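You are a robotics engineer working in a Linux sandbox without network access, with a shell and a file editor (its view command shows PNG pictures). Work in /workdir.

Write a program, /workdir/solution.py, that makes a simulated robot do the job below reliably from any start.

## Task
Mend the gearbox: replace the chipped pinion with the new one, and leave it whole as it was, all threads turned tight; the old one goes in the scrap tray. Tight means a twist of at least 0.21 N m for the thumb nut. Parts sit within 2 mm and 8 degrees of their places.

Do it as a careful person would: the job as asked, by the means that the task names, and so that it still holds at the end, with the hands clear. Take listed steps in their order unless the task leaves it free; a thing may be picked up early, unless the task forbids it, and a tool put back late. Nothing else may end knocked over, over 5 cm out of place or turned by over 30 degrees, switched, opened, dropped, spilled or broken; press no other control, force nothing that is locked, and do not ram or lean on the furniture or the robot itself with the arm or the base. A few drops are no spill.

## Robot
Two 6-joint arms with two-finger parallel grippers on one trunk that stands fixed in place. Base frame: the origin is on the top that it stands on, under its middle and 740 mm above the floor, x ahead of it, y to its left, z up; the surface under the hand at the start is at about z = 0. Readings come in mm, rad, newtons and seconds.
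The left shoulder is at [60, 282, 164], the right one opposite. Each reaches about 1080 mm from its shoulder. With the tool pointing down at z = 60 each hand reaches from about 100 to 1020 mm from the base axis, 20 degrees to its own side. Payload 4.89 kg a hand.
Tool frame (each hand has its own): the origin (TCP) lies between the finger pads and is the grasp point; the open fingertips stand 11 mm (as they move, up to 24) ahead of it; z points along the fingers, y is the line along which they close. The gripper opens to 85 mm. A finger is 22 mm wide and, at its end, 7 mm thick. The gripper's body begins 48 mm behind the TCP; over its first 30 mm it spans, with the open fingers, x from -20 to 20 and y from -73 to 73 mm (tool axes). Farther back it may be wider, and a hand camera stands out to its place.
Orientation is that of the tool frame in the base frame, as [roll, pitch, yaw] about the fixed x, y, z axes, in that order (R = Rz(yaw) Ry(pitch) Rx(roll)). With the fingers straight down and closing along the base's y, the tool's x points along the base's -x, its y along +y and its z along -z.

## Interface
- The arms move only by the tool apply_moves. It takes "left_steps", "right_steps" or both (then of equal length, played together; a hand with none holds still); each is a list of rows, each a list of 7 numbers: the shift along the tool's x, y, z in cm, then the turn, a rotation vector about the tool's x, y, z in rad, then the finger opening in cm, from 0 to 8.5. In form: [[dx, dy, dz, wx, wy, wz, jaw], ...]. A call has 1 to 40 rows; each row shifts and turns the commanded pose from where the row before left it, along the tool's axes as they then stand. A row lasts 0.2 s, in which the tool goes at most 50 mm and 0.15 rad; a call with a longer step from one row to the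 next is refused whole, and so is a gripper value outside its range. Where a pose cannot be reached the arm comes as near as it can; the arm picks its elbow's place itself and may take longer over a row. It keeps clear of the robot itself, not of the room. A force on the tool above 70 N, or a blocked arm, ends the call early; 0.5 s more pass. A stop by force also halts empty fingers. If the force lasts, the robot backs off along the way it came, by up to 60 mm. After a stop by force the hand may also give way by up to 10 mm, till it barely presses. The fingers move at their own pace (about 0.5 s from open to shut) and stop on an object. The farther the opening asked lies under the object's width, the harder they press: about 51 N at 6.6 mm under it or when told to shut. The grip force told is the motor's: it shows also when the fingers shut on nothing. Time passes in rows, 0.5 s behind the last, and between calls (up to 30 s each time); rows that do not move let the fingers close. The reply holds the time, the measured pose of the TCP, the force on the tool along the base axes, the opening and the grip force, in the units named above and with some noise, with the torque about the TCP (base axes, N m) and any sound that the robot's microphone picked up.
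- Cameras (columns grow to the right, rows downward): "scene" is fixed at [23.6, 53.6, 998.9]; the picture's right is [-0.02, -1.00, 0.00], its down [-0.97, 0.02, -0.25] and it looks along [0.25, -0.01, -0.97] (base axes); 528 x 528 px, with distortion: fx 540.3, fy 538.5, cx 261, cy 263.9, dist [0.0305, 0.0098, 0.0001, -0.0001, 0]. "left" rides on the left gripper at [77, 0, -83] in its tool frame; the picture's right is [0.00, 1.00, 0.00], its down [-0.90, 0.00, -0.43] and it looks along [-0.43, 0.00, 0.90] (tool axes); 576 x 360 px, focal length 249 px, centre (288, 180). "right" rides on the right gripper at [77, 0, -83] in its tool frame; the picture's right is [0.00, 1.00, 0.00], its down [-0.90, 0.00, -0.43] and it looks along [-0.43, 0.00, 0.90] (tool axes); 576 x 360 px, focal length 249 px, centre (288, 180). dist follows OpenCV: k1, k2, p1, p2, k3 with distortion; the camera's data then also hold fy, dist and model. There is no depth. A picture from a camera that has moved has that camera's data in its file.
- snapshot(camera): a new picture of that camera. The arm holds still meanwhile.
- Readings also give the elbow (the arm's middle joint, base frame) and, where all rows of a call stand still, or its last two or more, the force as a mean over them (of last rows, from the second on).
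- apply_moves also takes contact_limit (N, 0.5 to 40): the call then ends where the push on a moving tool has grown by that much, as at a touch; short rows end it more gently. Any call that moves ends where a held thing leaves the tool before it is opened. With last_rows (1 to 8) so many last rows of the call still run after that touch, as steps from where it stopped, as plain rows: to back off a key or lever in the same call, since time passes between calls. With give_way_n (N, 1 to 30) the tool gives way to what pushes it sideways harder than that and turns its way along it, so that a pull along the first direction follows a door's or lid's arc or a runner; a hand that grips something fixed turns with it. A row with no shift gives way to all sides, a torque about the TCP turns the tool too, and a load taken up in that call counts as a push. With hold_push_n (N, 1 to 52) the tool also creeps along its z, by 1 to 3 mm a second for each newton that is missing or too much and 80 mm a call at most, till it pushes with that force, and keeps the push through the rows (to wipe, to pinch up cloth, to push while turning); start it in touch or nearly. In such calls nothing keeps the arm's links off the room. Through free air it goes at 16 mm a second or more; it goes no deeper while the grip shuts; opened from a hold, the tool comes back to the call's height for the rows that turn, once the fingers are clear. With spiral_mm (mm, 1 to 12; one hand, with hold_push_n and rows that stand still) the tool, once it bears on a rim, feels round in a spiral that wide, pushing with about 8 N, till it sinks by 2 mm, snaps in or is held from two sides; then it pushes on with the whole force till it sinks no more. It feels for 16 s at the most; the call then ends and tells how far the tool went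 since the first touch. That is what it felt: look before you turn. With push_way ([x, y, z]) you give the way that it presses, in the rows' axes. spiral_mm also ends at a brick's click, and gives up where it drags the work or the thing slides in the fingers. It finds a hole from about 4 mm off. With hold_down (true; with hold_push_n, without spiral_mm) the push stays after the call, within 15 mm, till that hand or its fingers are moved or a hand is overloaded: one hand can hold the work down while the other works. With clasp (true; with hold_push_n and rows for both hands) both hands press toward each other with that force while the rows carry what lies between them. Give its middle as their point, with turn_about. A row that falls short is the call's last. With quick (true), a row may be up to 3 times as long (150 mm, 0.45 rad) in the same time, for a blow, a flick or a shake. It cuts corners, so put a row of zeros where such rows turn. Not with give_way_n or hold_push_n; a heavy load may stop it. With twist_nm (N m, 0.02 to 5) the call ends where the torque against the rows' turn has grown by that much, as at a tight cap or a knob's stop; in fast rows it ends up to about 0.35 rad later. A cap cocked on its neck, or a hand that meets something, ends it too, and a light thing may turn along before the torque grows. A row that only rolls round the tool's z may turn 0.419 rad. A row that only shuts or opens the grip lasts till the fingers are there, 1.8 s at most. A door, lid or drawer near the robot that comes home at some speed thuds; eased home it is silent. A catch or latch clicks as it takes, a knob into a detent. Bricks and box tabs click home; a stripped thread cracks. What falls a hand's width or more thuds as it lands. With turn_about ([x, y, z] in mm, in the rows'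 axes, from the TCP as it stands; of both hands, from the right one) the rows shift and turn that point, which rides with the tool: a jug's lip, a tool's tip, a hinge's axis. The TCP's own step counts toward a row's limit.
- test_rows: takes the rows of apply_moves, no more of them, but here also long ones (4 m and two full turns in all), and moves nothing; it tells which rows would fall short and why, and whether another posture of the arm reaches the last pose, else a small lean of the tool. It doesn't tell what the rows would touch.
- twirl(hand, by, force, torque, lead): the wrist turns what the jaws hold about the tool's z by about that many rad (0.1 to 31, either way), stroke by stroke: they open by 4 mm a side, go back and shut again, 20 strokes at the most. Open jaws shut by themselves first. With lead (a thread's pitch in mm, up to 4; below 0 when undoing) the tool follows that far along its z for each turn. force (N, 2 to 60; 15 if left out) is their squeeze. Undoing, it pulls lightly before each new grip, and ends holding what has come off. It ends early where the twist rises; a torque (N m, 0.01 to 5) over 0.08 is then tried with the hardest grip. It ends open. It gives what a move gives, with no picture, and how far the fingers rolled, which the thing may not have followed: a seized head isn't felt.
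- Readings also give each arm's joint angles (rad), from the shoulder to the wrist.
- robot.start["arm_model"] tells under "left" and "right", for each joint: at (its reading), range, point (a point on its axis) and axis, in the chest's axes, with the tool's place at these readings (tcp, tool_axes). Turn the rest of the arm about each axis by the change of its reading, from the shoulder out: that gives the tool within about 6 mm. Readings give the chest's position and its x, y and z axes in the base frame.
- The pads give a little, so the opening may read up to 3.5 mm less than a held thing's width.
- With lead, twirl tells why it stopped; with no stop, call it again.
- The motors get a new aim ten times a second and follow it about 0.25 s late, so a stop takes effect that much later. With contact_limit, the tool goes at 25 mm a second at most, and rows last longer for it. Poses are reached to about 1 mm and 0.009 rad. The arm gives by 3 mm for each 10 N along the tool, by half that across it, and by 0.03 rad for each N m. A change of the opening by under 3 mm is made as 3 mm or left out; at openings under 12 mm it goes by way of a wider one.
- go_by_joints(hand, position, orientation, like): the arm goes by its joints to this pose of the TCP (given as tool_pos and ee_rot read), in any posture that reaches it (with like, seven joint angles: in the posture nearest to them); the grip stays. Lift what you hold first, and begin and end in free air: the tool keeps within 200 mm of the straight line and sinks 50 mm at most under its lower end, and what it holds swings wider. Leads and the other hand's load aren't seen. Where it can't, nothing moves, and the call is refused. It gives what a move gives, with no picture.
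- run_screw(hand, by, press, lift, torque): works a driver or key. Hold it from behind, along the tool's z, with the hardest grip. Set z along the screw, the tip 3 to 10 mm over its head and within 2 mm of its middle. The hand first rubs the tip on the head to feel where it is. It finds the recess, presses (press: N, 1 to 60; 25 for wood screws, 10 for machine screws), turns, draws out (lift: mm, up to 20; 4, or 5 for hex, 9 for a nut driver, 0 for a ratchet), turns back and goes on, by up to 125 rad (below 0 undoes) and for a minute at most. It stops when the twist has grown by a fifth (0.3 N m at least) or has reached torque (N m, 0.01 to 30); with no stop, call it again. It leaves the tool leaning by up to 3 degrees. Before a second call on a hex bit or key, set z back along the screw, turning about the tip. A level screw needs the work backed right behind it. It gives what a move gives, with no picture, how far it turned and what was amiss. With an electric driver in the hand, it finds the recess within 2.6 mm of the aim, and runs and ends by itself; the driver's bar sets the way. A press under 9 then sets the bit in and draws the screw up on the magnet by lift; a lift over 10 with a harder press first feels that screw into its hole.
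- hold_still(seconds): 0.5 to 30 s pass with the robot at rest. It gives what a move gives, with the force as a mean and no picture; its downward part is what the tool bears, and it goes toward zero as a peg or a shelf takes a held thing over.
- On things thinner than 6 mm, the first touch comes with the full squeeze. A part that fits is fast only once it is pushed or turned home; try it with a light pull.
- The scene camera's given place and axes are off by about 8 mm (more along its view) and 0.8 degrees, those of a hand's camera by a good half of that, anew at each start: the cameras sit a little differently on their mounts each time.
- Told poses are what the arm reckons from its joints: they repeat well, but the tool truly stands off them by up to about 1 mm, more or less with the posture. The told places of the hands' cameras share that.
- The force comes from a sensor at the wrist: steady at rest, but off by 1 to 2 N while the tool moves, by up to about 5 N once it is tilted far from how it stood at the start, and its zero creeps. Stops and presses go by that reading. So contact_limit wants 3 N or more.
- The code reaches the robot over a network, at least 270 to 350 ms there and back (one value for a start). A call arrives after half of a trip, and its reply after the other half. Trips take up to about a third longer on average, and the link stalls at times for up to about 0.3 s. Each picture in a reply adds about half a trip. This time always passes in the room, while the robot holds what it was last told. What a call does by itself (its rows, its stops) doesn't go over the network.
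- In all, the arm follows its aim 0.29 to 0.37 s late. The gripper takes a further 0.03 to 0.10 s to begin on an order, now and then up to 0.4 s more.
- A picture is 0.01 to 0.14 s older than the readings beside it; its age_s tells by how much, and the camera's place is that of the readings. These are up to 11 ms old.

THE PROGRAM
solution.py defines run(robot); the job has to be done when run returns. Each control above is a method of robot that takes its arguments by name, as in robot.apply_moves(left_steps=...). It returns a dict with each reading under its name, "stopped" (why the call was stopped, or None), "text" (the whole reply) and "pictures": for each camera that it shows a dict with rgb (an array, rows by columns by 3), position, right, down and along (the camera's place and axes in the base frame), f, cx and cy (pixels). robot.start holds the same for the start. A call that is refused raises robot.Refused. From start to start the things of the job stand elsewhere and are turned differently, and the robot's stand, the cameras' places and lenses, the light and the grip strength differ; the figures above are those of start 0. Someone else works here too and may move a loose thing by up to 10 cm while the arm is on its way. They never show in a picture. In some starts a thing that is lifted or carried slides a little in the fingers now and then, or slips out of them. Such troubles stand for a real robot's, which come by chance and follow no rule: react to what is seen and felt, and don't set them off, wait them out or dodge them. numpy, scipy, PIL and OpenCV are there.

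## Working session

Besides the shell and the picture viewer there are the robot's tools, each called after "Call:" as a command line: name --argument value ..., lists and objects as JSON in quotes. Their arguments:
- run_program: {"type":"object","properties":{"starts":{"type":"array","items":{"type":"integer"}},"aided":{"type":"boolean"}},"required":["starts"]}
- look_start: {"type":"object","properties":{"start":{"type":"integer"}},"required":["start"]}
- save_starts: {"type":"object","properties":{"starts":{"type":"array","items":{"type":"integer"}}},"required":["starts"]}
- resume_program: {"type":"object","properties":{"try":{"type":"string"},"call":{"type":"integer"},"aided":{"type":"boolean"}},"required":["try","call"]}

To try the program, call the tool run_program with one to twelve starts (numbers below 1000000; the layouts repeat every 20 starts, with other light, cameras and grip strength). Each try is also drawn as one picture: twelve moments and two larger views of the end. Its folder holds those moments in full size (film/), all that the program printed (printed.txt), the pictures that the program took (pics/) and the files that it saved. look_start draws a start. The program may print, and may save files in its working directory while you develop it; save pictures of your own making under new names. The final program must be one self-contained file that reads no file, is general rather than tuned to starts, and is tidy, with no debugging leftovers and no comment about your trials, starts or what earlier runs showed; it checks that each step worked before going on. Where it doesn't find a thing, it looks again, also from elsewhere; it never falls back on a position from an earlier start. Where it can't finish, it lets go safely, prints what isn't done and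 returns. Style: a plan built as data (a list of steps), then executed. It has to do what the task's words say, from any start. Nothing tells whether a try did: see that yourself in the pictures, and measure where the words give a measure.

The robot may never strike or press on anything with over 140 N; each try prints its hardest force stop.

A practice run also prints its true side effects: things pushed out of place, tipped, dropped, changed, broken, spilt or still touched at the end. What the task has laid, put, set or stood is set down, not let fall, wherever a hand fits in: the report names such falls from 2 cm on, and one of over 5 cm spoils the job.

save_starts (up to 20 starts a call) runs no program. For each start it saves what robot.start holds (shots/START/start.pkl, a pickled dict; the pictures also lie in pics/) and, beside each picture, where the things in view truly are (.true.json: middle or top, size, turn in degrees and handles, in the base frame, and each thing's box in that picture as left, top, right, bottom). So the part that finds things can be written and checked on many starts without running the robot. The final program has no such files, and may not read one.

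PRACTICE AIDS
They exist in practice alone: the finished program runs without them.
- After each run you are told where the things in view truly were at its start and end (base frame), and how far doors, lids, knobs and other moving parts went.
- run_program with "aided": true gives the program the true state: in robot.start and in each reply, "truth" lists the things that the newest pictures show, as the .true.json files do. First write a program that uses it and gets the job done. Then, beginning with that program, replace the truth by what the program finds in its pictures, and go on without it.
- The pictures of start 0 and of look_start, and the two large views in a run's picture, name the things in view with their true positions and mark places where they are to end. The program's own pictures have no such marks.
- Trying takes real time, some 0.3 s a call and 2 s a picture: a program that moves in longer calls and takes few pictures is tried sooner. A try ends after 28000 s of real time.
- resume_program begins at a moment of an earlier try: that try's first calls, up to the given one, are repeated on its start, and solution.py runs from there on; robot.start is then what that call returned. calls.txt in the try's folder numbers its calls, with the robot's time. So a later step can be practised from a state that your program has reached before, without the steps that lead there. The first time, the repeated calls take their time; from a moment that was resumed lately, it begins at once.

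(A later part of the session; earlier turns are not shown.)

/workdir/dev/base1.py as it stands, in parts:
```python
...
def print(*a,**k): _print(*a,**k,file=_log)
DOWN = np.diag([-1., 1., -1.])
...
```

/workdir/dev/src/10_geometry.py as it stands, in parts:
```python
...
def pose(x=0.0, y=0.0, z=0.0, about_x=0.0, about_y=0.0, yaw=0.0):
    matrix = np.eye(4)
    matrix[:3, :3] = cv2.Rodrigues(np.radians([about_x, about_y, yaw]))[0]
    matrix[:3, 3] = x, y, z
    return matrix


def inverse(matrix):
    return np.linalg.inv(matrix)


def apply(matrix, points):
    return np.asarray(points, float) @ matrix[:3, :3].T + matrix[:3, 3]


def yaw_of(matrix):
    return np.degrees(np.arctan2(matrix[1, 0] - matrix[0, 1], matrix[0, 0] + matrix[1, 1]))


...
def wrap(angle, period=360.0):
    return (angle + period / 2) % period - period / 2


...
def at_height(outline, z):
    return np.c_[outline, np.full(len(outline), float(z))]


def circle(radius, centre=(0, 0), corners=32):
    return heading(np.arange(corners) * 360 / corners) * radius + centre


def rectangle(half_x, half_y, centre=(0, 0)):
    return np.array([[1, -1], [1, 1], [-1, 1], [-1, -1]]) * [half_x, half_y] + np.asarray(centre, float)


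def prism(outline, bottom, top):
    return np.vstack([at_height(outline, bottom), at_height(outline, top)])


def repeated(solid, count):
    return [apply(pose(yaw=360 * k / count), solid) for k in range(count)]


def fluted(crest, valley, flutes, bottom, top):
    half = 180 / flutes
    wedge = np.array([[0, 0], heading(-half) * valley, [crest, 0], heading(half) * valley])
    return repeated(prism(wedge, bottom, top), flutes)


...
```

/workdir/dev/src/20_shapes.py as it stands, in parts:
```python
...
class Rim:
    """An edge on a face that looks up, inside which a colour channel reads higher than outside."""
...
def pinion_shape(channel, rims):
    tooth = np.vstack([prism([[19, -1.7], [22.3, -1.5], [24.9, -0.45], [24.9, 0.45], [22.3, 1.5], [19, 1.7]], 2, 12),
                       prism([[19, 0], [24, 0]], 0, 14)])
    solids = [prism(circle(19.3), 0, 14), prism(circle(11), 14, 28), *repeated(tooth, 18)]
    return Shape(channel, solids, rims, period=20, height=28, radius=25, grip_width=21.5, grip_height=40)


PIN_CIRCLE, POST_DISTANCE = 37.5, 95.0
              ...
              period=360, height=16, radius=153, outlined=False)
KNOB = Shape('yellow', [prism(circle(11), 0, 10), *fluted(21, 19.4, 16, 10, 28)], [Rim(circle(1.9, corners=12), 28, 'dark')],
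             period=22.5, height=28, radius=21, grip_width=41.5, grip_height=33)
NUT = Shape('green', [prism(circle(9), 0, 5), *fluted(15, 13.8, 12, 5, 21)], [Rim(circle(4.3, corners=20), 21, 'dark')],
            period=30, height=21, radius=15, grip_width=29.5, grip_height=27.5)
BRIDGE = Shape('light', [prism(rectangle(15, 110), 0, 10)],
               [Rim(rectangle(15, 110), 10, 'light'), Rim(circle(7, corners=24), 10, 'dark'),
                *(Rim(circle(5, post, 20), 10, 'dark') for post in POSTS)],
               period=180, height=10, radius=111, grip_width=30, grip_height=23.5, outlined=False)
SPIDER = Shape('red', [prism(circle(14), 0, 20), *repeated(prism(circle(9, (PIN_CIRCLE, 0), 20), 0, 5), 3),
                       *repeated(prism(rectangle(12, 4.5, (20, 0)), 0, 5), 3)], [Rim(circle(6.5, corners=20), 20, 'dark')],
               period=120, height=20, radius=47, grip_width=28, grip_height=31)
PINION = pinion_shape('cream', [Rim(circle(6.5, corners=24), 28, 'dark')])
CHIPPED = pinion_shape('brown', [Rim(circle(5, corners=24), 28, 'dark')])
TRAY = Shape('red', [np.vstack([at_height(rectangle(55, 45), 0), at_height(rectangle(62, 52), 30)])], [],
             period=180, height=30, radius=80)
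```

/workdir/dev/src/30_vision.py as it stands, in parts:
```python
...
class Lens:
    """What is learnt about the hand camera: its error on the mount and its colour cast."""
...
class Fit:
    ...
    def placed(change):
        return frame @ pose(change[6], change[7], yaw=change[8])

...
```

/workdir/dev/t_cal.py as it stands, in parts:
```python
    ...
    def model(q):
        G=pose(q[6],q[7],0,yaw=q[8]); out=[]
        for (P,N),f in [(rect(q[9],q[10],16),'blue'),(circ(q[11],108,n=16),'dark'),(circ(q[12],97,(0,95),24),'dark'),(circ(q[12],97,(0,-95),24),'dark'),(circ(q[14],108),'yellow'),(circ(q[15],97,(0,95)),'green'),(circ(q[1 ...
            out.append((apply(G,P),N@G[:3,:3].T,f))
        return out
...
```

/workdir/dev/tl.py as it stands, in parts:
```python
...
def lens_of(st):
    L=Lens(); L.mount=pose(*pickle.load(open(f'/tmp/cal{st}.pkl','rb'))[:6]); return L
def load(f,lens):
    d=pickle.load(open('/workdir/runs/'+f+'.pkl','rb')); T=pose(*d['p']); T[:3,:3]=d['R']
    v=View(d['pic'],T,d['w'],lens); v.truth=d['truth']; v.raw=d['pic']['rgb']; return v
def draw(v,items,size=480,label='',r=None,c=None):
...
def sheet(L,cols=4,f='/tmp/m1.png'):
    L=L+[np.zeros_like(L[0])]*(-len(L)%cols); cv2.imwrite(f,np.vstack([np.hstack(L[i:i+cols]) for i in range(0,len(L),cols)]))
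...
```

```bash
cd /workdir/dev; python3 - <<'E'
s=open('src/20_shapes.py').read()
s=s.replace("""prism([[19, -1.7], [22.3, -1.5], [24.9, -0.45], [24.9, 0.45], [22.3, 1.5], [19, 1.7]], 2, 12),
                       prism([[19, 0], [24, 0]], 0, 14)])""","""prism([[19, -2.1], [22.3, -2], [24.8, -0.8], [24.8, 0.8], [22.3, 2], [19, 2.1]], 2.5, 12.5),
                       prism([[19, 0], [24.7, 0]], 0, 14)])""")
s=s.replace("[prism(circle(11), 0, 10), *fluted(21, 19.4, 16, 10, 28)], [Rim(circle(1.9,","[prism(circle(11), 0, 12.5), *fluted(20.9, 19.5, 16, 12.5, 28)], [Rim(circle(2,")
s=s.replace("[prism(circle(9), 0, 5), *fluted(15, 13.8, 12, 5, 21)], [Rim(circle(4.3,","[prism(circle(8), 0, 7.4), *fluted(14.9, 14, 12, 7.4, 21)], [Rim(circle(4.4,")
s=s.replace("Rim(rectangle(15, 110), 10, 'light'), Rim(circle(7, ","Rim(rectangle(15.1, 110.1), 10, 'light'), Rim(circle(7.5, ").replace("circle(5, post, 20)","circle(5.5, post, 20)")
s=s.replace("prism(circle(14), 0, 20), *repeated(prism(circle(9, (PIN_CIRCLE, 0), 20), 0, 5), 3)","prism(circle(13.9), 0, 20), *repeated(prism(circle(9.1, (PIN_CIRCLE, 0), 20), 0, 6.5), 3)").replace("rectangle(12, 4.5, (20, 0)), 0, 5), 3)], [Rim(circle(6.5,","rectangle(12, 4.75, (20, 0)), 0.5, 6), 3)], [Rim(circle(6.6,")
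s=s.replace("[np.vstack([at_height(rectangle(55, 45), 0), at_height(rectangle(62, 52), 30)])]","[prism(rectangle(58.5, 49), 0, 30)]")
open('src/20_shapes.py','w').write(s)
E
cat > t3.py <<'E'
exec(open('/workdir/dev/tl.py').read())
LL={s:lens_of(s) for s in (0,3,4,6)}
out=[]
def one(f,shape,name,h,show=False):
    v=load(f,LL[int(f.split('/')[0].split('start')[1])]); up=v.tool@DOWN
    best=None
    for o in ((0,.25,.5,.75) if shape.period<40 else (0,)):
        g=up@pose(0,0,-h,yaw=o*shape.period+(90 if shape is BRIDGE else 0))
        F=fit(shape,g,[v],ANY_WAY)
        if best is None or F.score>best.score: best=F
    rel=inverse(up)@best.placed; G=fit(shape,best.placed@pose(*np.degrees(-Rotation.from_matrix(rel[:3,:3]@pose(yaw=-yaw_of(rel))[:3,:3]).as_rotvec())*0),[v],ANY_WAY,(2,))
    L=fit(shape,up@pose(*rel[:3,3],yaw=yaw_of(rel)),[v],LEVEL,(3,2,2)); rl=inverse(up)@L.placed
    t=[t for t in v.truth if t['name']==name and 'centre' in t]; t=min(t,key=lambda t:np.linalg.norm(t['centre']-v.tool[:3,3])) if t else None
    print('%-26s'%f,'6dof',rel[:3,3],'lean',np.degrees(rel[:2,2]),'yaw %.1f s%.2f'%(yaw_of(rel),best.score),'| level',rl[:3,3],'s%.2f'%L.score,'| true',t and (apply(inverse(up),[*t['centre'][:2],t['foot_top_z'][0]]).round(1),t['tilt']))
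    if show: out.append(draw(v,[(shape,best.placed)],label=f))
for s in (0,3,4,6):
    for sh,n,nm,h in ((KNOB,'knob','drive knob',33),(NUT,'nutB','thumb nut',22),(BRIDGE,'bridge','bearing bridge',21)):
        for k in ('grip','up','low'): one(f'008_start{s}/{n}_{k}',sh,nm,h if not(sh is NUT) else 27,show=k=='up' and s in(4,6))
for f in ('009_start3/spider_grip','009_start3/spider_up','009_start3/spider_low','010_start3/spider2_grip','010_start3/spider2_over'): one(f,SPIDER,'pin spider',31,'over' in f)
for f in ('009_start3/chipped_grip','009_start3/chipped_up','009_start3/chipped_low'): one(f,CHIPPED,'chipped pinion',40,'grip' not in f)
for f in ('009_start3/new_grip','009_start3/new_over','009_start3/new_in'): one(f,PINION,'pinion',40,True)
sheet(out)
E
python3 t3.py
```

```text
008_start0/knob_grip       6dof [  0.37  -0.15 -33.87] lean [0.45 0.36] yaw -0.1 s0.98 | level [  0.6   -0.02 -33.99] s0.98 | true (array([ -0.2,   0.1, -33.4]), 0)
008_start0/knob_up         6dof [  0.54  -0.08 -34.57] lean [0.26 0.28] yaw 0.0 s0.99 | level [  0.64  -0.   -34.61] s0.99 | true (array([  0.3,   0.2, -33.2]), 1)
008_start0/knob_low        6dof [  0.34  -0.14 -33.87] lean [0.41 0.28] yaw -0.0 s0.94 | level [  0.51  -0.05 -33.94] s0.93 | true (array([  0.3,   0.3, -33.4]), 1)
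008_start0/nutB_grip       6dof [ -0.59  -0.12 -27.76] lean [0.68 0.78] yaw 6.7 s0.91 | level [ -0.18   0.13 -28.08] s0.96 | true (array([  0.3,   0.1, -27.8]), 0)
008_start0/nutB_up         6dof [  1.61   0.2  -29.94] lean [ 0.76 -1.61] yaw -4.5 s0.94 | level [  2.03  -0.23 -30.25] s0.93 | true (array([ -0. ,  -0.5, -27.6]), 0)
008_start0/nutB_low        6dof [  0.65   0.12 -28.05] lean [ 0.41 -0.41] yaw 23.8 s0.96 | level [  0.88   0.01 -28.22] s0.96 | true (array([  0.2,   0.3, -28.1]), 0)
008_start0/bridge_grip     6dof [  0.21   0.64 -21.63] lean [ 0.25 -0.11] yaw 90.0 s0.86 | level [  0.2    0.63 -21.52] s0.86 | true (array([ -0.1,   0.1, -21.3]), 0)
008_start0/bridge_up       6dof [  0.16   0.46 -23.8 ] lean [0.57 0.17] yaw 90.0 s0.82 | level [  0.16   0.52 -23.55] s0.84 | true (array([  0.1,  -0.1, -24.8]), 0)
008_start0/bridge_low      6dof [  0.79   0.85 -19.29] lean [-9.3  -1.92] yaw 90.0 s0.99 | level [  0.73   0.69 -20.1 ] s0.49 | true (array([ -0.5,  -0.2, -37.8]), 10)
008_start3/knob_grip       6dof [  1.26   0.38 -33.91] lean [-0.15 -0.18] yaw -0.2 s1.00 | level [  1.19   0.32 -33.86] s1.00 | true (array([  0.2,   0.1, -33.4]), 0)
008_start3/knob_up         6dof [  1.27   0.1  -33.72] lean [ 0.34 -0.24] yaw -0.2 s1.00 | level [  1.42   0.01 -33.78] s1.00 | true (array([  0.1,  -0.3, -33. ]), 0)
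008_start3/knob_low        6dof [  1.6    0.41 -33.75] lean [-0.26 -0.64] yaw 21.9 s0.99 | level [  1.45   0.22 -33.68] s0.97 | true (array([  0.1,   0.1, -33.1]), 0)
008_start3/nutB_grip       6dof [ -0.36  -0.56 -28.09] lean [0.65 0.02] yaw 7.2 s0.95 | level [ -0.07  -0.56 -28.27] s0.95 | true (array([  0.4,   0.1, -27.7]), 0)
008_start3/nutB_up         6dof [  1.71  -0.09 -30.53] lean [ 0.47 -1.49] yaw 23.9 s0.94 | level [  2.    -0.5  -30.77] s0.91 | true (array([  0.4,   0.2, -28.8]), 0)
008_start3/nutB_low        6dof [  0.53   0.46 -28.65] lean [-0.    0.33] yaw -7.1 s0.99 | level [  0.51   0.55 -28.61] s0.99 | true (array([  0.3,   0.3, -28.1]), 0)
008_start3/bridge_grip     6dof [ -0.37   0.5  -21.32] lean [ 0.28 -0.03] yaw 90.2 s0.88 | level [ -0.37   0.5  -21.22] s0.88 | true (array([ -0.3,  -0.4, -20.8]), 0)
008_start3/bridge_up       6dof [ -0.36   0.67 -21.4 ] lean [ 0.28 -0.33] yaw 90.2 s0.90 | level [ -0.37   0.63 -21.28] s0.89 | true (array([ -0. ,   0.4, -21.3]), 0)
008_start3/bridge_low      6dof [ -0.97   1.19 -20.49] lean [ 0.3  -5.69] yaw 90.2 s0.95 | level [ -1.1    0.44 -20.96] s0.92 | true (array([ -0.5,   0.1, -21.8]), 0)
008_start4/knob_grip       6dof [  0.56  -0.46 -33.25] lean [-0.    0.48] yaw 22.4 s0.96 | level [  0.54  -0.3  -33.24] s0.96 | true (array([  0.3,  -0.1, -33.3]), 0)
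008_start4/knob_up         6dof [  0.61  -0.16 -33.2 ] lean [ 0.03 -0.13] yaw 0.2 s1.00 | level [  0.61  -0.2  -33.2 ] s0.99 | true (array([  0.7,   0.2, -33.1]), 0)
008_start4/knob_low        6dof [  0.39   0.04 -32.99] lean [-0.12  0.22] yaw 0.1 s0.99 | level [  0.34   0.11 -32.98] s0.99 | true (array([ -0.1,   0. , -33. ]), 0)
008_start4/nutB_grip       6dof [ -1.05   0.93 -28.66] lean [1.04 0.11] yaw 7.0 s0.90 | level [ -0.66   0.98 -28.86] s0.90 | true (array([ -0.4,   0.2, -28.7]), 0)
008_start4/nutB_up         6dof [  0.53   0.5  -29.39] lean [ 0.02 -0.15] yaw -5.1 s1.00 | level [  0.57   0.46 -29.43] s1.00 | true (array([  0.2,  -0.2, -28.1]), 0)
008_start4/nutB_low        6dof [  0.21  -0.11 -28.16] lean [ 0.27 -0.29] yaw -4.6 s0.97 | level [  0.29  -0.2  -28.17] s0.97 | true (array([ -0.2,   0.5, -28. ]), 0)
008_start4/bridge_grip     6dof [  0.29   0.04 -21.26] lean [ 0.31 -0.14] yaw 90.1 s0.86 | level [  0.3    0.   -21.05] s0.86 | true (array([ -0.1,   0.5, -21.2]), 0)
008_start4/bridge_up       6dof [  0.23   0.12 -21.17] lean [ 0.19 -0.05] yaw 90.1 s0.92 | level [  0.24   0.11 -21.06] s0.92 | true (array([  0.4,   0.1, -21.2]), 0)
008_start4/bridge_low      6dof [ -0.89   0.21 -21.22] lean [ 0.16 -0.53] yaw 90.2 s0.88 | level [ -0.79   0.13 -20.91] s0.89 | true (array([ -0.5,   0.1, -20.9]), 0)
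008_start6/knob_grip       6dof [  0.24  -0.23 -33.22] lean [0.5  0.34] yaw -0.5 s1.00 | level [  0.54  -0.1  -33.38] s0.99 | true (array([  0.6,   0.1, -32.9]), 0)
008_start6/knob_up         6dof [ -0.3    0.12 -33.79] lean [2.01 0.05] yaw -0.6 s0.99 | level [  0.84   0.18 -34.48] s0.97 | true (array([  1. ,   0.4, -32.9]), 1)
008_start6/knob_low        6dof [  0.27  -0.37 -33.02] lean [0.37 0.24] yaw -0.4 s0.93 | level [  0.46  -0.28 -33.13] s0.94 | true (array([  0.8,   0. , -32.6]), 1)
008_start6/nutB_grip       6dof [  0.34   0.63 -27.58] lean [ 0.96 -1.19] yaw 8.3 s0.89 | level [  0.87   0.26 -27.94] s0.89 | true (array([ -0. ,  -0.1, -27.5]), 0)
008_start6/nutB_up         6dof [  2.63   1.34 -30.59] lean [ 0.27 -1.9 ] yaw 23.5 s0.98 | level [  2.75   0.75 -30.71] s0.98 | true (array([ -0. ,  -0.4, -28.2]), 0)
008_start6/nutB_low        6dof [ -0.07  -0.64 -28.38] lean [0.33 1.01] yaw -7.7 s0.96 | level [  0.06  -0.33 -28.41] s0.96 | true (array([  0.6,   0.3, -28.5]), 0)
008_start6/bridge_grip     6dof [  0.64  -0.69 -20.96] lean [0.11 0.39] yaw 89.9 s0.88 | level [  0.65  -0.64 -20.9 ] s0.88 | true (array([  0.1,  -0.1, -21.1]), 0)
008_start6/bridge_up       6dof [  0.32  -0.8  -21.26] lean [0.04 0.1 ] yaw 89.8 s0.89 | level [  0.33  -0.78 -21.24] s0.89 | true (array([ -0.1,  -0.2, -22.6]), 1)
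008_start6/bridge_low      6dof [ -0.44   0.39 -19.51] lean [-0.07 -7.02] yaw 89.9 s0.94 | level [ -0.42  -0.55 -20.08] s0.92 | true (array([  0.3,  -0.3, -20.9]), 0)
009_start3/spider_grip     6dof [  0.94   0.31 -31.15] lean [-0.94  0.43] yaw -0.0 s0.77 | level [  0.88   0.32 -31.38] s0.78 | true (array([  9.1,   0.1, -31.3]), 0)
009_start3/spider_up       6dof [  0.91   0.63 -31.44] lean [0.1  0.26] yaw 0.1 s0.95 | level [  0.93   0.63 -31.44] s0.94 | true (array([  9.3,  -0. , -31.2]), 0)
009_start3/spider_low      6dof [  0.31   0.32 -31.36] lean [0.07 0.03] yaw 0.4 s0.94 | level [  0.34   0.32 -31.38] s0.95 | true (array([  9.8,  -0.1, -31.5]), 0)
010_start3/spider2_grip    6dof [  0.77   0.31 -31.21] lean [ 0.33 -0.2 ] yaw 0.2 s0.95 | level [  0.82   0.3  -31.21] s0.94 | true (array([ 10.1,  -0.2, -30.9]), 0)
010_start3/spider2_over    6dof [  0.89   0.49 -30.97] lean [0.43 0.03] yaw 0.3 s0.96 | level [  0.98   0.5  -30.97] s0.95 | true (array([ 10.1,  -0.5, -30.9]), 0)
009_start3/chipped_grip    6dof [  2.91  -1.71 -42.66] lean [-2.62  1.74] yaw 3.4 s0.27 | level [  2.79  -1.1  -44.09] s0.24 | true (array([ -0.4,  -0. , -40.3]), 0)
009_start3/chipped_up      6dof [  1.3   -0.38 -41.13] lean [-0.57  0.52] yaw -9.9 s0.74 | level [  1.3   -0.32 -41.35] s0.72 | true (array([  0.3,  -0.1, -40.4]), 1)
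009_start3/chipped_low     6dof [  0.28   2.76 -37.14] lean [-3.95 -4.01] yaw 6.2 s0.28 | level [  1.06   0.83 -40.2 ] s0.21 | true (array([  0.4,   0.1, -40.5]), 0)
009_start3/new_grip        6dof [  0.39   0.51 -40.85] lean [ 0.35 -0.51] yaw 9.6 s0.90 | level [  0.37   0.39 -40.69] s0.88 | true (array([ -0.6,   0.4, -40.6]), 0)
009_start3/new_over        6dof [ -0.66  -0.65 -41.39] lean [5.86 0.92] yaw 9.1 s0.65 | level [  0.43  -0.56 -41.63] s0.54 | true (array([  0.1,   0. , -40.5]), 0)
009_start3/new_in          6dof [  1.64  -1.92 -41.9 ] lean [1.06 5.19] yaw 4.7 s0.27 | level [  2.16  -1.33 -41.91] s0.19 | true (array([ -0.8,   0.3, -40.1]), 0)
```

View /tmp/m1.png

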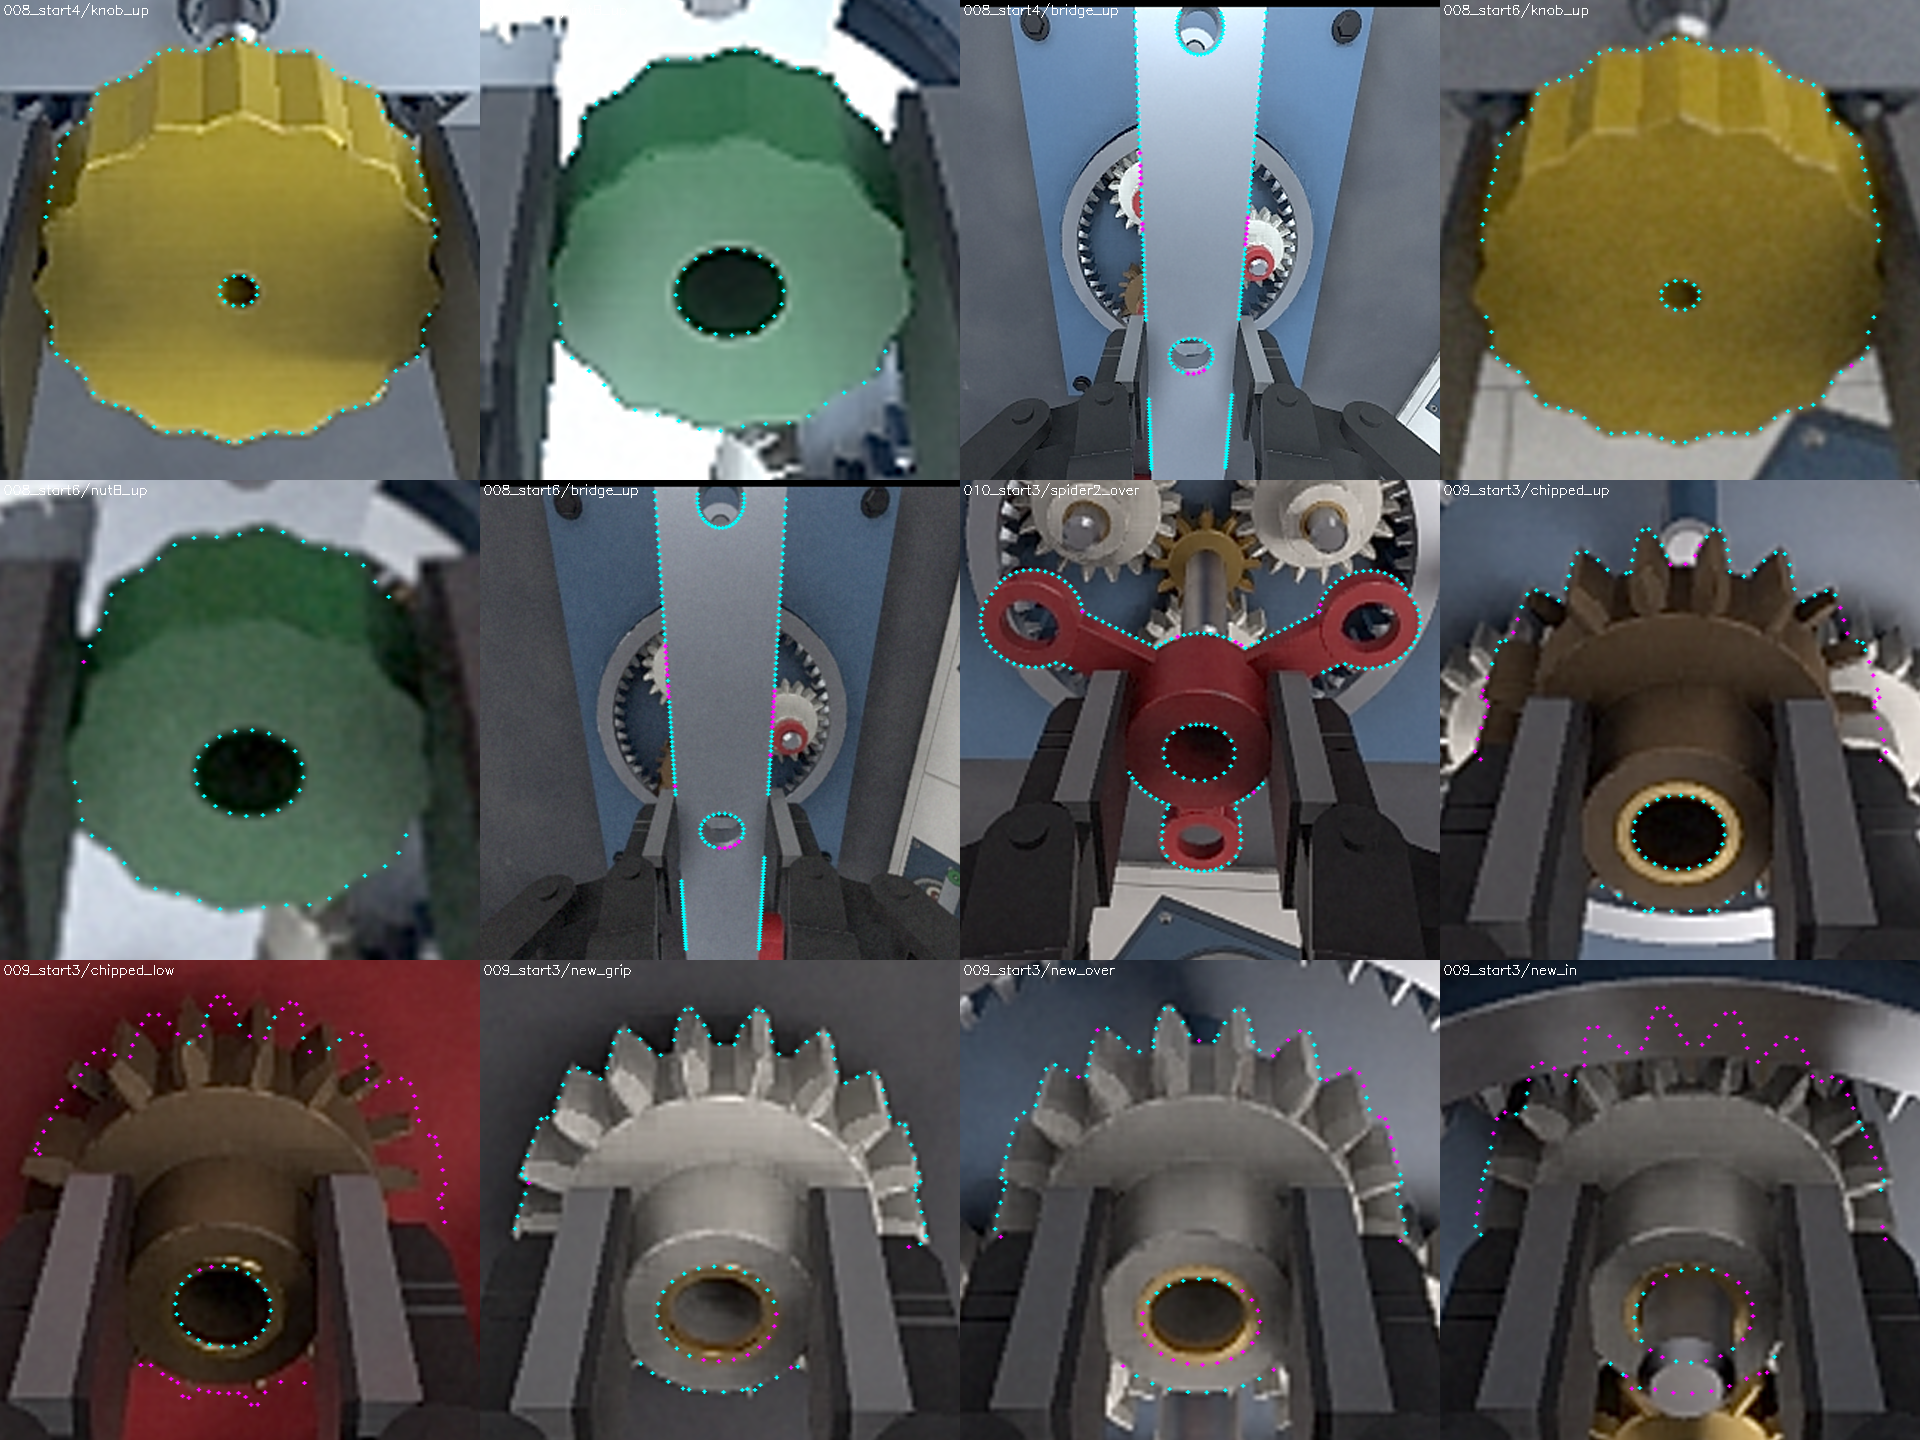

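```bash
cd /workdir/dev; cat > t4.py <<'E'
exec(open('/workdir/dev/tl.py').read())
LL={s:lens_of(s) for s in (0,3,4,6)}
def run(mode):
  res=[]
  for sh,n,h in ((NUT,'nutB',28),(NUT,'nutA',28),(KNOB,'knob',33.2)):
    row=[]
    for s in (0,3,4,6):
      for k in ('grip','up','low'):
        v=load(f'008_start{s}/{n}_{k}',LL[s]); up=v.tool@DOWN
        raw=v.raw.astype(np.float32)
        if mode!=1:
            v.rgb=cv2.GaussianBlur(255*(raw/255)**mode,(0,0),0.7)*(255/110)**(mode-1)
        best=max((fit(sh,up@pose(0,0,-h,yaw=o*sh.period),[v],LEVEL) for o in (0,.33,.66)),key=lambda F:F.score)
        row.append((inverse(up)@best.placed)[2,3]+h)
    print(mode,n,np.round(row,1),np.std(row).round(2))
for m in (1,1.6,2.2): run(m)
E
python3 t4.py
```

```text
1 nutB [-0.  -2.2 -0.2 -0.3 -2.8 -0.6 -0.9 -1.3 -0.2  0.  -2.7 -0.4] 1.01
1 nutA [-1.4 -2.  -0.8 -1.1 -2.3 -1.6 -0.5 -1.5 -1.2 -0.7 -1.8 -0.6] 0.54
1 knob [-0.8 -1.4 -0.8 -0.6 -0.6 -0.5 -0.1  0.   0.2 -0.1 -1.2  0.1] 0.5
1.6 nutB [-0.2  0.2 -0.  -0.4 -0.4 -0.6 -0.7 -2.5 -0.1 -0.2 -2.8 -0.8] 0.91
1.6 nutA [-1.1 -1.3 -0.9 -0.8 -1.4 -1.7 -0.2 -3.9 -1.1 -0.8 -0.5 -0.9] 0.91
1.6 knob [-0.6 -1.1 -0.8 -0.4 -0.2 -0.4  0.1  0.3  0.2 -0.2 -0.4 -0.1] 0.4
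2.2 nutB [-0.1  1.8  0.1 -0.4  0.9 -0.5 -0.5 -2.8  0.1 -0.2  2.5 -0.9] 1.28
2.2 nutA [-1.1 -0.3 -0.9 -0.8 -0.9 -1.7  0.1 -5.2 -0.9 -0.7  0.4 -1. ] 1.35
2.2 knob [-0.5 -1.  -0.8 -0.4  0.1 -0.4  0.3  0.6  0.2 -0.3  0.4 -0.2] 0.48
```

```bash
cd /workdir/dev; cat > src/40_arm.py <<'E'

# ---------------------------------------------------------------------------------------------------------------------
# Motion.

WRIST_RANGE = 166.0
GIVE = np.array([0.15, 0.15, 0.3])
STILL = None


class Trouble(Exception):
    """A step did not work out; it may be tried again."""


def hand_at(x, y, z, yaw=0.0):
    return pose(x, y, z, yaw=yaw) @ DOWN


def raised(tool, by):
    return pose(z=by) @ tool


class Arm:
    def __init__(self, robot, hand):
        self.robot, self.hand = robot, hand
        self.read(robot.start)
        self.jaw = min(self.opening, 85.0)
        first_joint = robot.start['arm_model'][hand]['joints'][0]
        self.base = (np.array(robot.start['chest position']) + np.array(first_joint['point']) @ robot.start['chest axes'])[:2]
        x, y = self.tool[:2, 3] - self.base
        self.offset = np.hypot(x, y) * np.sin(np.radians(self.joints[0]) - np.arctan2(y, x))

    def read(self, reply):
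        def reading(name):
            return reply[f'{self.hand}_{name}']
        self.tool = pose(*reading('tool_pos'))
        self.tool[:3, :3] = Rotation.from_euler('xyz', reading('ee_rot')).as_matrix()
        self.force = np.array(reply.get(f'{self.hand}_mean force', reading('force')), float)
        self.opening, self.squeeze = reading('gripper_width'), reading('finger_force')
        self.joints = np.degrees(reading('joint angles'))
        self.stopped, self.text = reply.get('stopped') or '', reply['text']
        self.aim = pose(*(-self.force * GIVE if np.linalg.norm(self.force) > 3 else np.zeros(3))) @ self.tool

    def swing(self, tool):
        """The first joint's angle with the tool there."""
        x, y = tool[:2, 3] - self.base
        return np.degrees(np.arctan2(y, x) + np.arcsin(np.clip(self.offset / np.hypot(x, y), -1, 1)))

    def wrist(self, tool):
        """The last joint's angle with the tool there."""
        return wrap(yaw_of(tool @ DOWN) + self.swing(tool))

    def with_wrist(self, position, angle):
        return hand_at(*position, angle - self.swing(pose(*position)))

    def between(self, start, goal, step, turn=7.5):
        """Poses on the straight way to the goal; the wrist keeps within its range."""
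        def numbers(tool):
            yaw = self.wrist(tool) - self.swing(tool)
            lean = Rotation.from_matrix((pose(yaw=-yaw) @ tool @ DOWN)[:3, :3]).as_rotvec(degrees=True)
            return np.array([*tool[:3, 3], *lean[:2], yaw])
        first, change = numbers(start), numbers(goal) - numbers(start)
        count = int(np.ceil(max(np.linalg.norm(change[:3]) / step, np.linalg.norm(change[3:]) / turn, 1e-3)))
        stops = [first + change * k / count for k in range(1, count + 1)]
        return [pose(x, y, z, yaw=yaw) @ pose(about_x=a, about_y=b) @ DOWN for x, y, z, a, b, yaw in stops]

    def row(self, shift=(0, 0, 0), turn=(0, 0, 0)):
        return [*(float(v) / 10 for v in shift), *(float(v) for v in np.radians(turn)), float(self.jaw) / 10]

    def rows(self, waypoints, step, turn=7.5):
        rows, here = [], self.aim
        for goal in waypoints:
            for there in [here] if goal is STILL else self.between(here, goal, step, turn):
                change = inverse(here) @ there
                rows.append(self.row(change[:3, 3], Rotation.from_matrix(change[:3, :3]).as_rotvec(degrees=True)))
                here = there
        return rows

    def call(self, control, **arguments):
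        self.read(getattr(self.robot, control)(**arguments))

    def play(self, rows, **options):
        """Runs the rows; True if they ran to their end."""
        for first in range(0, len(rows), 40):
            self.call('apply_moves', **{f'{self.hand}_steps': rows[first:first + 40]}, **options)
            if self.stopped or 'out of reach' in self.text:
                return False
        return True

    def move(self, waypoints, step=40.0, **options):
        return self.play(self.rows(waypoints, step), **options)

    def reaches(self, waypoints):
        rows = self.rows(waypoints, step=120.0, turn=45.0)
        return 'fall short' not in self.robot.test_rows(**{f'{self.hand}_steps': rows})['text']

E
python3 - <<'E'
import pickle
st=pickle.load(open('/workdir/shots/0/start.pkl','rb')); print(st['arm_model']); print(st['text'][:1500])
E
```

```text
{'left': {'at': [-0.00209, -0.06353, 0.00017, 1.74149, 1.67761, 1.57045, -0.00192], 'range': [[-2.96706, 2.96706], [-1.65806, 1.95477], [0.0, 0.0], [0.03491, 2.86234], [-1.15192, 4.76475], [-2.96706, 2.96706], [-3.05433, 3.05433]], 'point': [[60.0, 420.0, 0.0], [60.3, 282.0, 0.0], [60.3, 282.0, 0.0], [33.0, 412.9, 424.2], [422.8, 413.8, 382.3], [423.1, 286.8, 382.3], [523.0, 287.0, 282.2]], 'axis': [[0.0, 0.0, -1.0], [-0.0021, 1.0, 0.0], [0.0, 0.0, 0.0], [-0.0021, 1.0, 0.0], [0.0021, -1.0, 0.0], [1.0, 0.0021, -0.0004], [0.0004, 0.0004, 1.0]], 'slides': [False, False, False, False, False, False, False], 'tcp': [523.0, 286.9, 140.2], 'tool_axes': [[-1.0, -0.0002, 0.0004], [-0.0002, 1.0, -0.0004], [-0.0004, -0.0004, -1.0]]}, 'right': {'at': [0.39549, 0.00262, 0.0, 1.51704, 1.52105, 1.5708, 0.39584], 'range': [[-2.96706, 2.96706], [-1.65806, 1.95477], [0.0, 0.0], [0.03491, 2.86234], [-1.15192, 4.76475], [-2.96706, 2.96706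], [-3.05433, 3.05433]], 'point': [[60.0, -420.0, 0.0], [6.8, -292.7, 0.0], [6.8, -292.7, 0.0], [58.3, -413.1, 425.0], [419.6, -262.2, 445.1], [370.7, -145.1, 445.1], [463.1, -106.5, 345.2]], 'axis': [[0.0, 0.0, 1.0], [-0.3853, 0.9228, 0.0], [0.0, 0.0, 0.0], [-0.3853, 0.9228, 0.0], [0.3853, -0.9228, 0.0], [-0.9228, -0.3853, -0.0015], [0.0014, 0.0006, -1.0]], 'slides': [False, False, False, False, False, False, False], 'tcp': [463.3, -106.4, 203.2], 'tool_axes': [[-1.0, 0.0003, -0.0014], [0.0003, 1.0, 0.0006], [0.0014, 0.0006, -1.0]]}}
clock: 0.0
left_tool_pos: [522.9, 286.8, 304.2]
left_ee_rot: [3.142, 0.0, 3.142]
left_force: [0.1, -0.1, 0.2]
left_wrist_torque: [0.01, 0.01, 0.01]
left_gripper_width: 85.2
left_finger_force: 0.1
left_joint angles: [-0.002, -0.063, 0.0, 1.742, 1.677, 1.571, -0.002]
left_elbow: [33.2, 413.0, 587.9]
right_tool_pos: [463.4, -106.3, 367.1]
right_ee_rot: [3.141, 0.002, 3.141]
right_force: [-0.3, -0.1, 0.2]
right_wrist_torque: [0.01, -0.05, 0.0]
right_gripper_width: 85.2
right_finger_force: 0.0
right_joint angles: [0.396, 0.003, 0.0, 1.517, 1.522, 1.571, 0.396]
right_elbow: [58.0, -413.0, 589.0]
chest position: [0.1, -0.1, 164.0]
chest axes: [[1.0, 0.0, 0.0], [0.0, 1.0, 0.0], [0.0, 0.0, 1.0]]
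```

```bash
cd /workdir/dev; python3 - <<'E'
s=open('src/40_arm.py').read()
s=s.replace("""        first_joint = robot.start['arm_model'][hand]['joints'][0]
        self.base = (np.array(robot.start['chest position']) + np.array(first_joint['point']) @ robot.start['chest axes'])[:2]
        x, y = self.tool[:2, 3] - self.base
        self.offset = np.hypot(x, y) * np.sin(np.radians(self.joints[0]) - np.arctan2(y, x))
""","""        model = robot.start['arm_model'][hand]
        self.base = np.array(model['point'][0][:2])
        x, y = np.array(model['tcp'][:2]) - self.base
        self.offset = np.hypot(x, y) * np.sin(model['at'][0] * model['axis'][0][2] - np.arctan2(y, x))
""")
s=s.replace("        self.joints = np.degrees(reading('joint angles'))\n","")
s=s.replace('"""The first joint\'s angle with the tool there."""','"""How far the whole arm is swung about its base with the tool there."""')
s=s.replace("wrap(yaw_of(tool @ DOWN) + self.swing(tool))","wrap(yaw_of(tool @ DOWN) - self.swing(tool))")
s=s.replace("angle - self.swing(pose(*position))","angle + self.swing(pose(*position))")
s=s.replace("yaw = self.wrist(tool) - self.swing(tool)","yaw = self.wrist(tool) + self.swing(tool)")
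open('src/40_arm.py','w').write(s)
E
cat > s1.py <<'E'
import pickle
def run(robot):
    a=Arm(robot,'left'); b=Arm(robot,'right'); L=Lens(); log=open('log.txt','w',buffering=1); out=[]
    ok=b.move([raised(b.aim,480-b.aim[2,3]),hand_at(330,-160,680)]); print('right',ok,b.tool[:3,3],b.stopped,file=log)
    G=[t['centre'] for t in robot.start['truth'] if t['name']=='ring gear'][0]
    def look(W):
        ok=a.move(W); r=robot.snapshot(camera='left'); out.append(dict(pic=r['pictures']['left'],tool=a.tool,w=a.opening,truth=r.get('truth')))
        print(ok,np.round(a.tool[:3,3],1),round(yaw_of(a.tool@DOWN),1),a.stopped,[l for l in a.text.split('\n') if 'reach' in l or 'clock' in l],file=log)
    look([raised(a.aim,max(0,350-a.aim[2,3])),hand_at(400,470,320)])
    look([hand_at(260,130,360)])
    look([hand_at(230,-100,280)])
    look([hand_at(G[0],G[1],280),hand_at(G[0],G[1],190,-120)])
    look([hand_at(G[0],G[1],150,-50)])
    look([hand_at(G[0],G[1],220,20)])
    look([hand_at(G[0],G[1],160,90)])
    pickle.dump(out,open('views.pkl','wb'))
E
cat src/[1-4]*.py s1.py > ../solution.py
```

```text
(no output)
```

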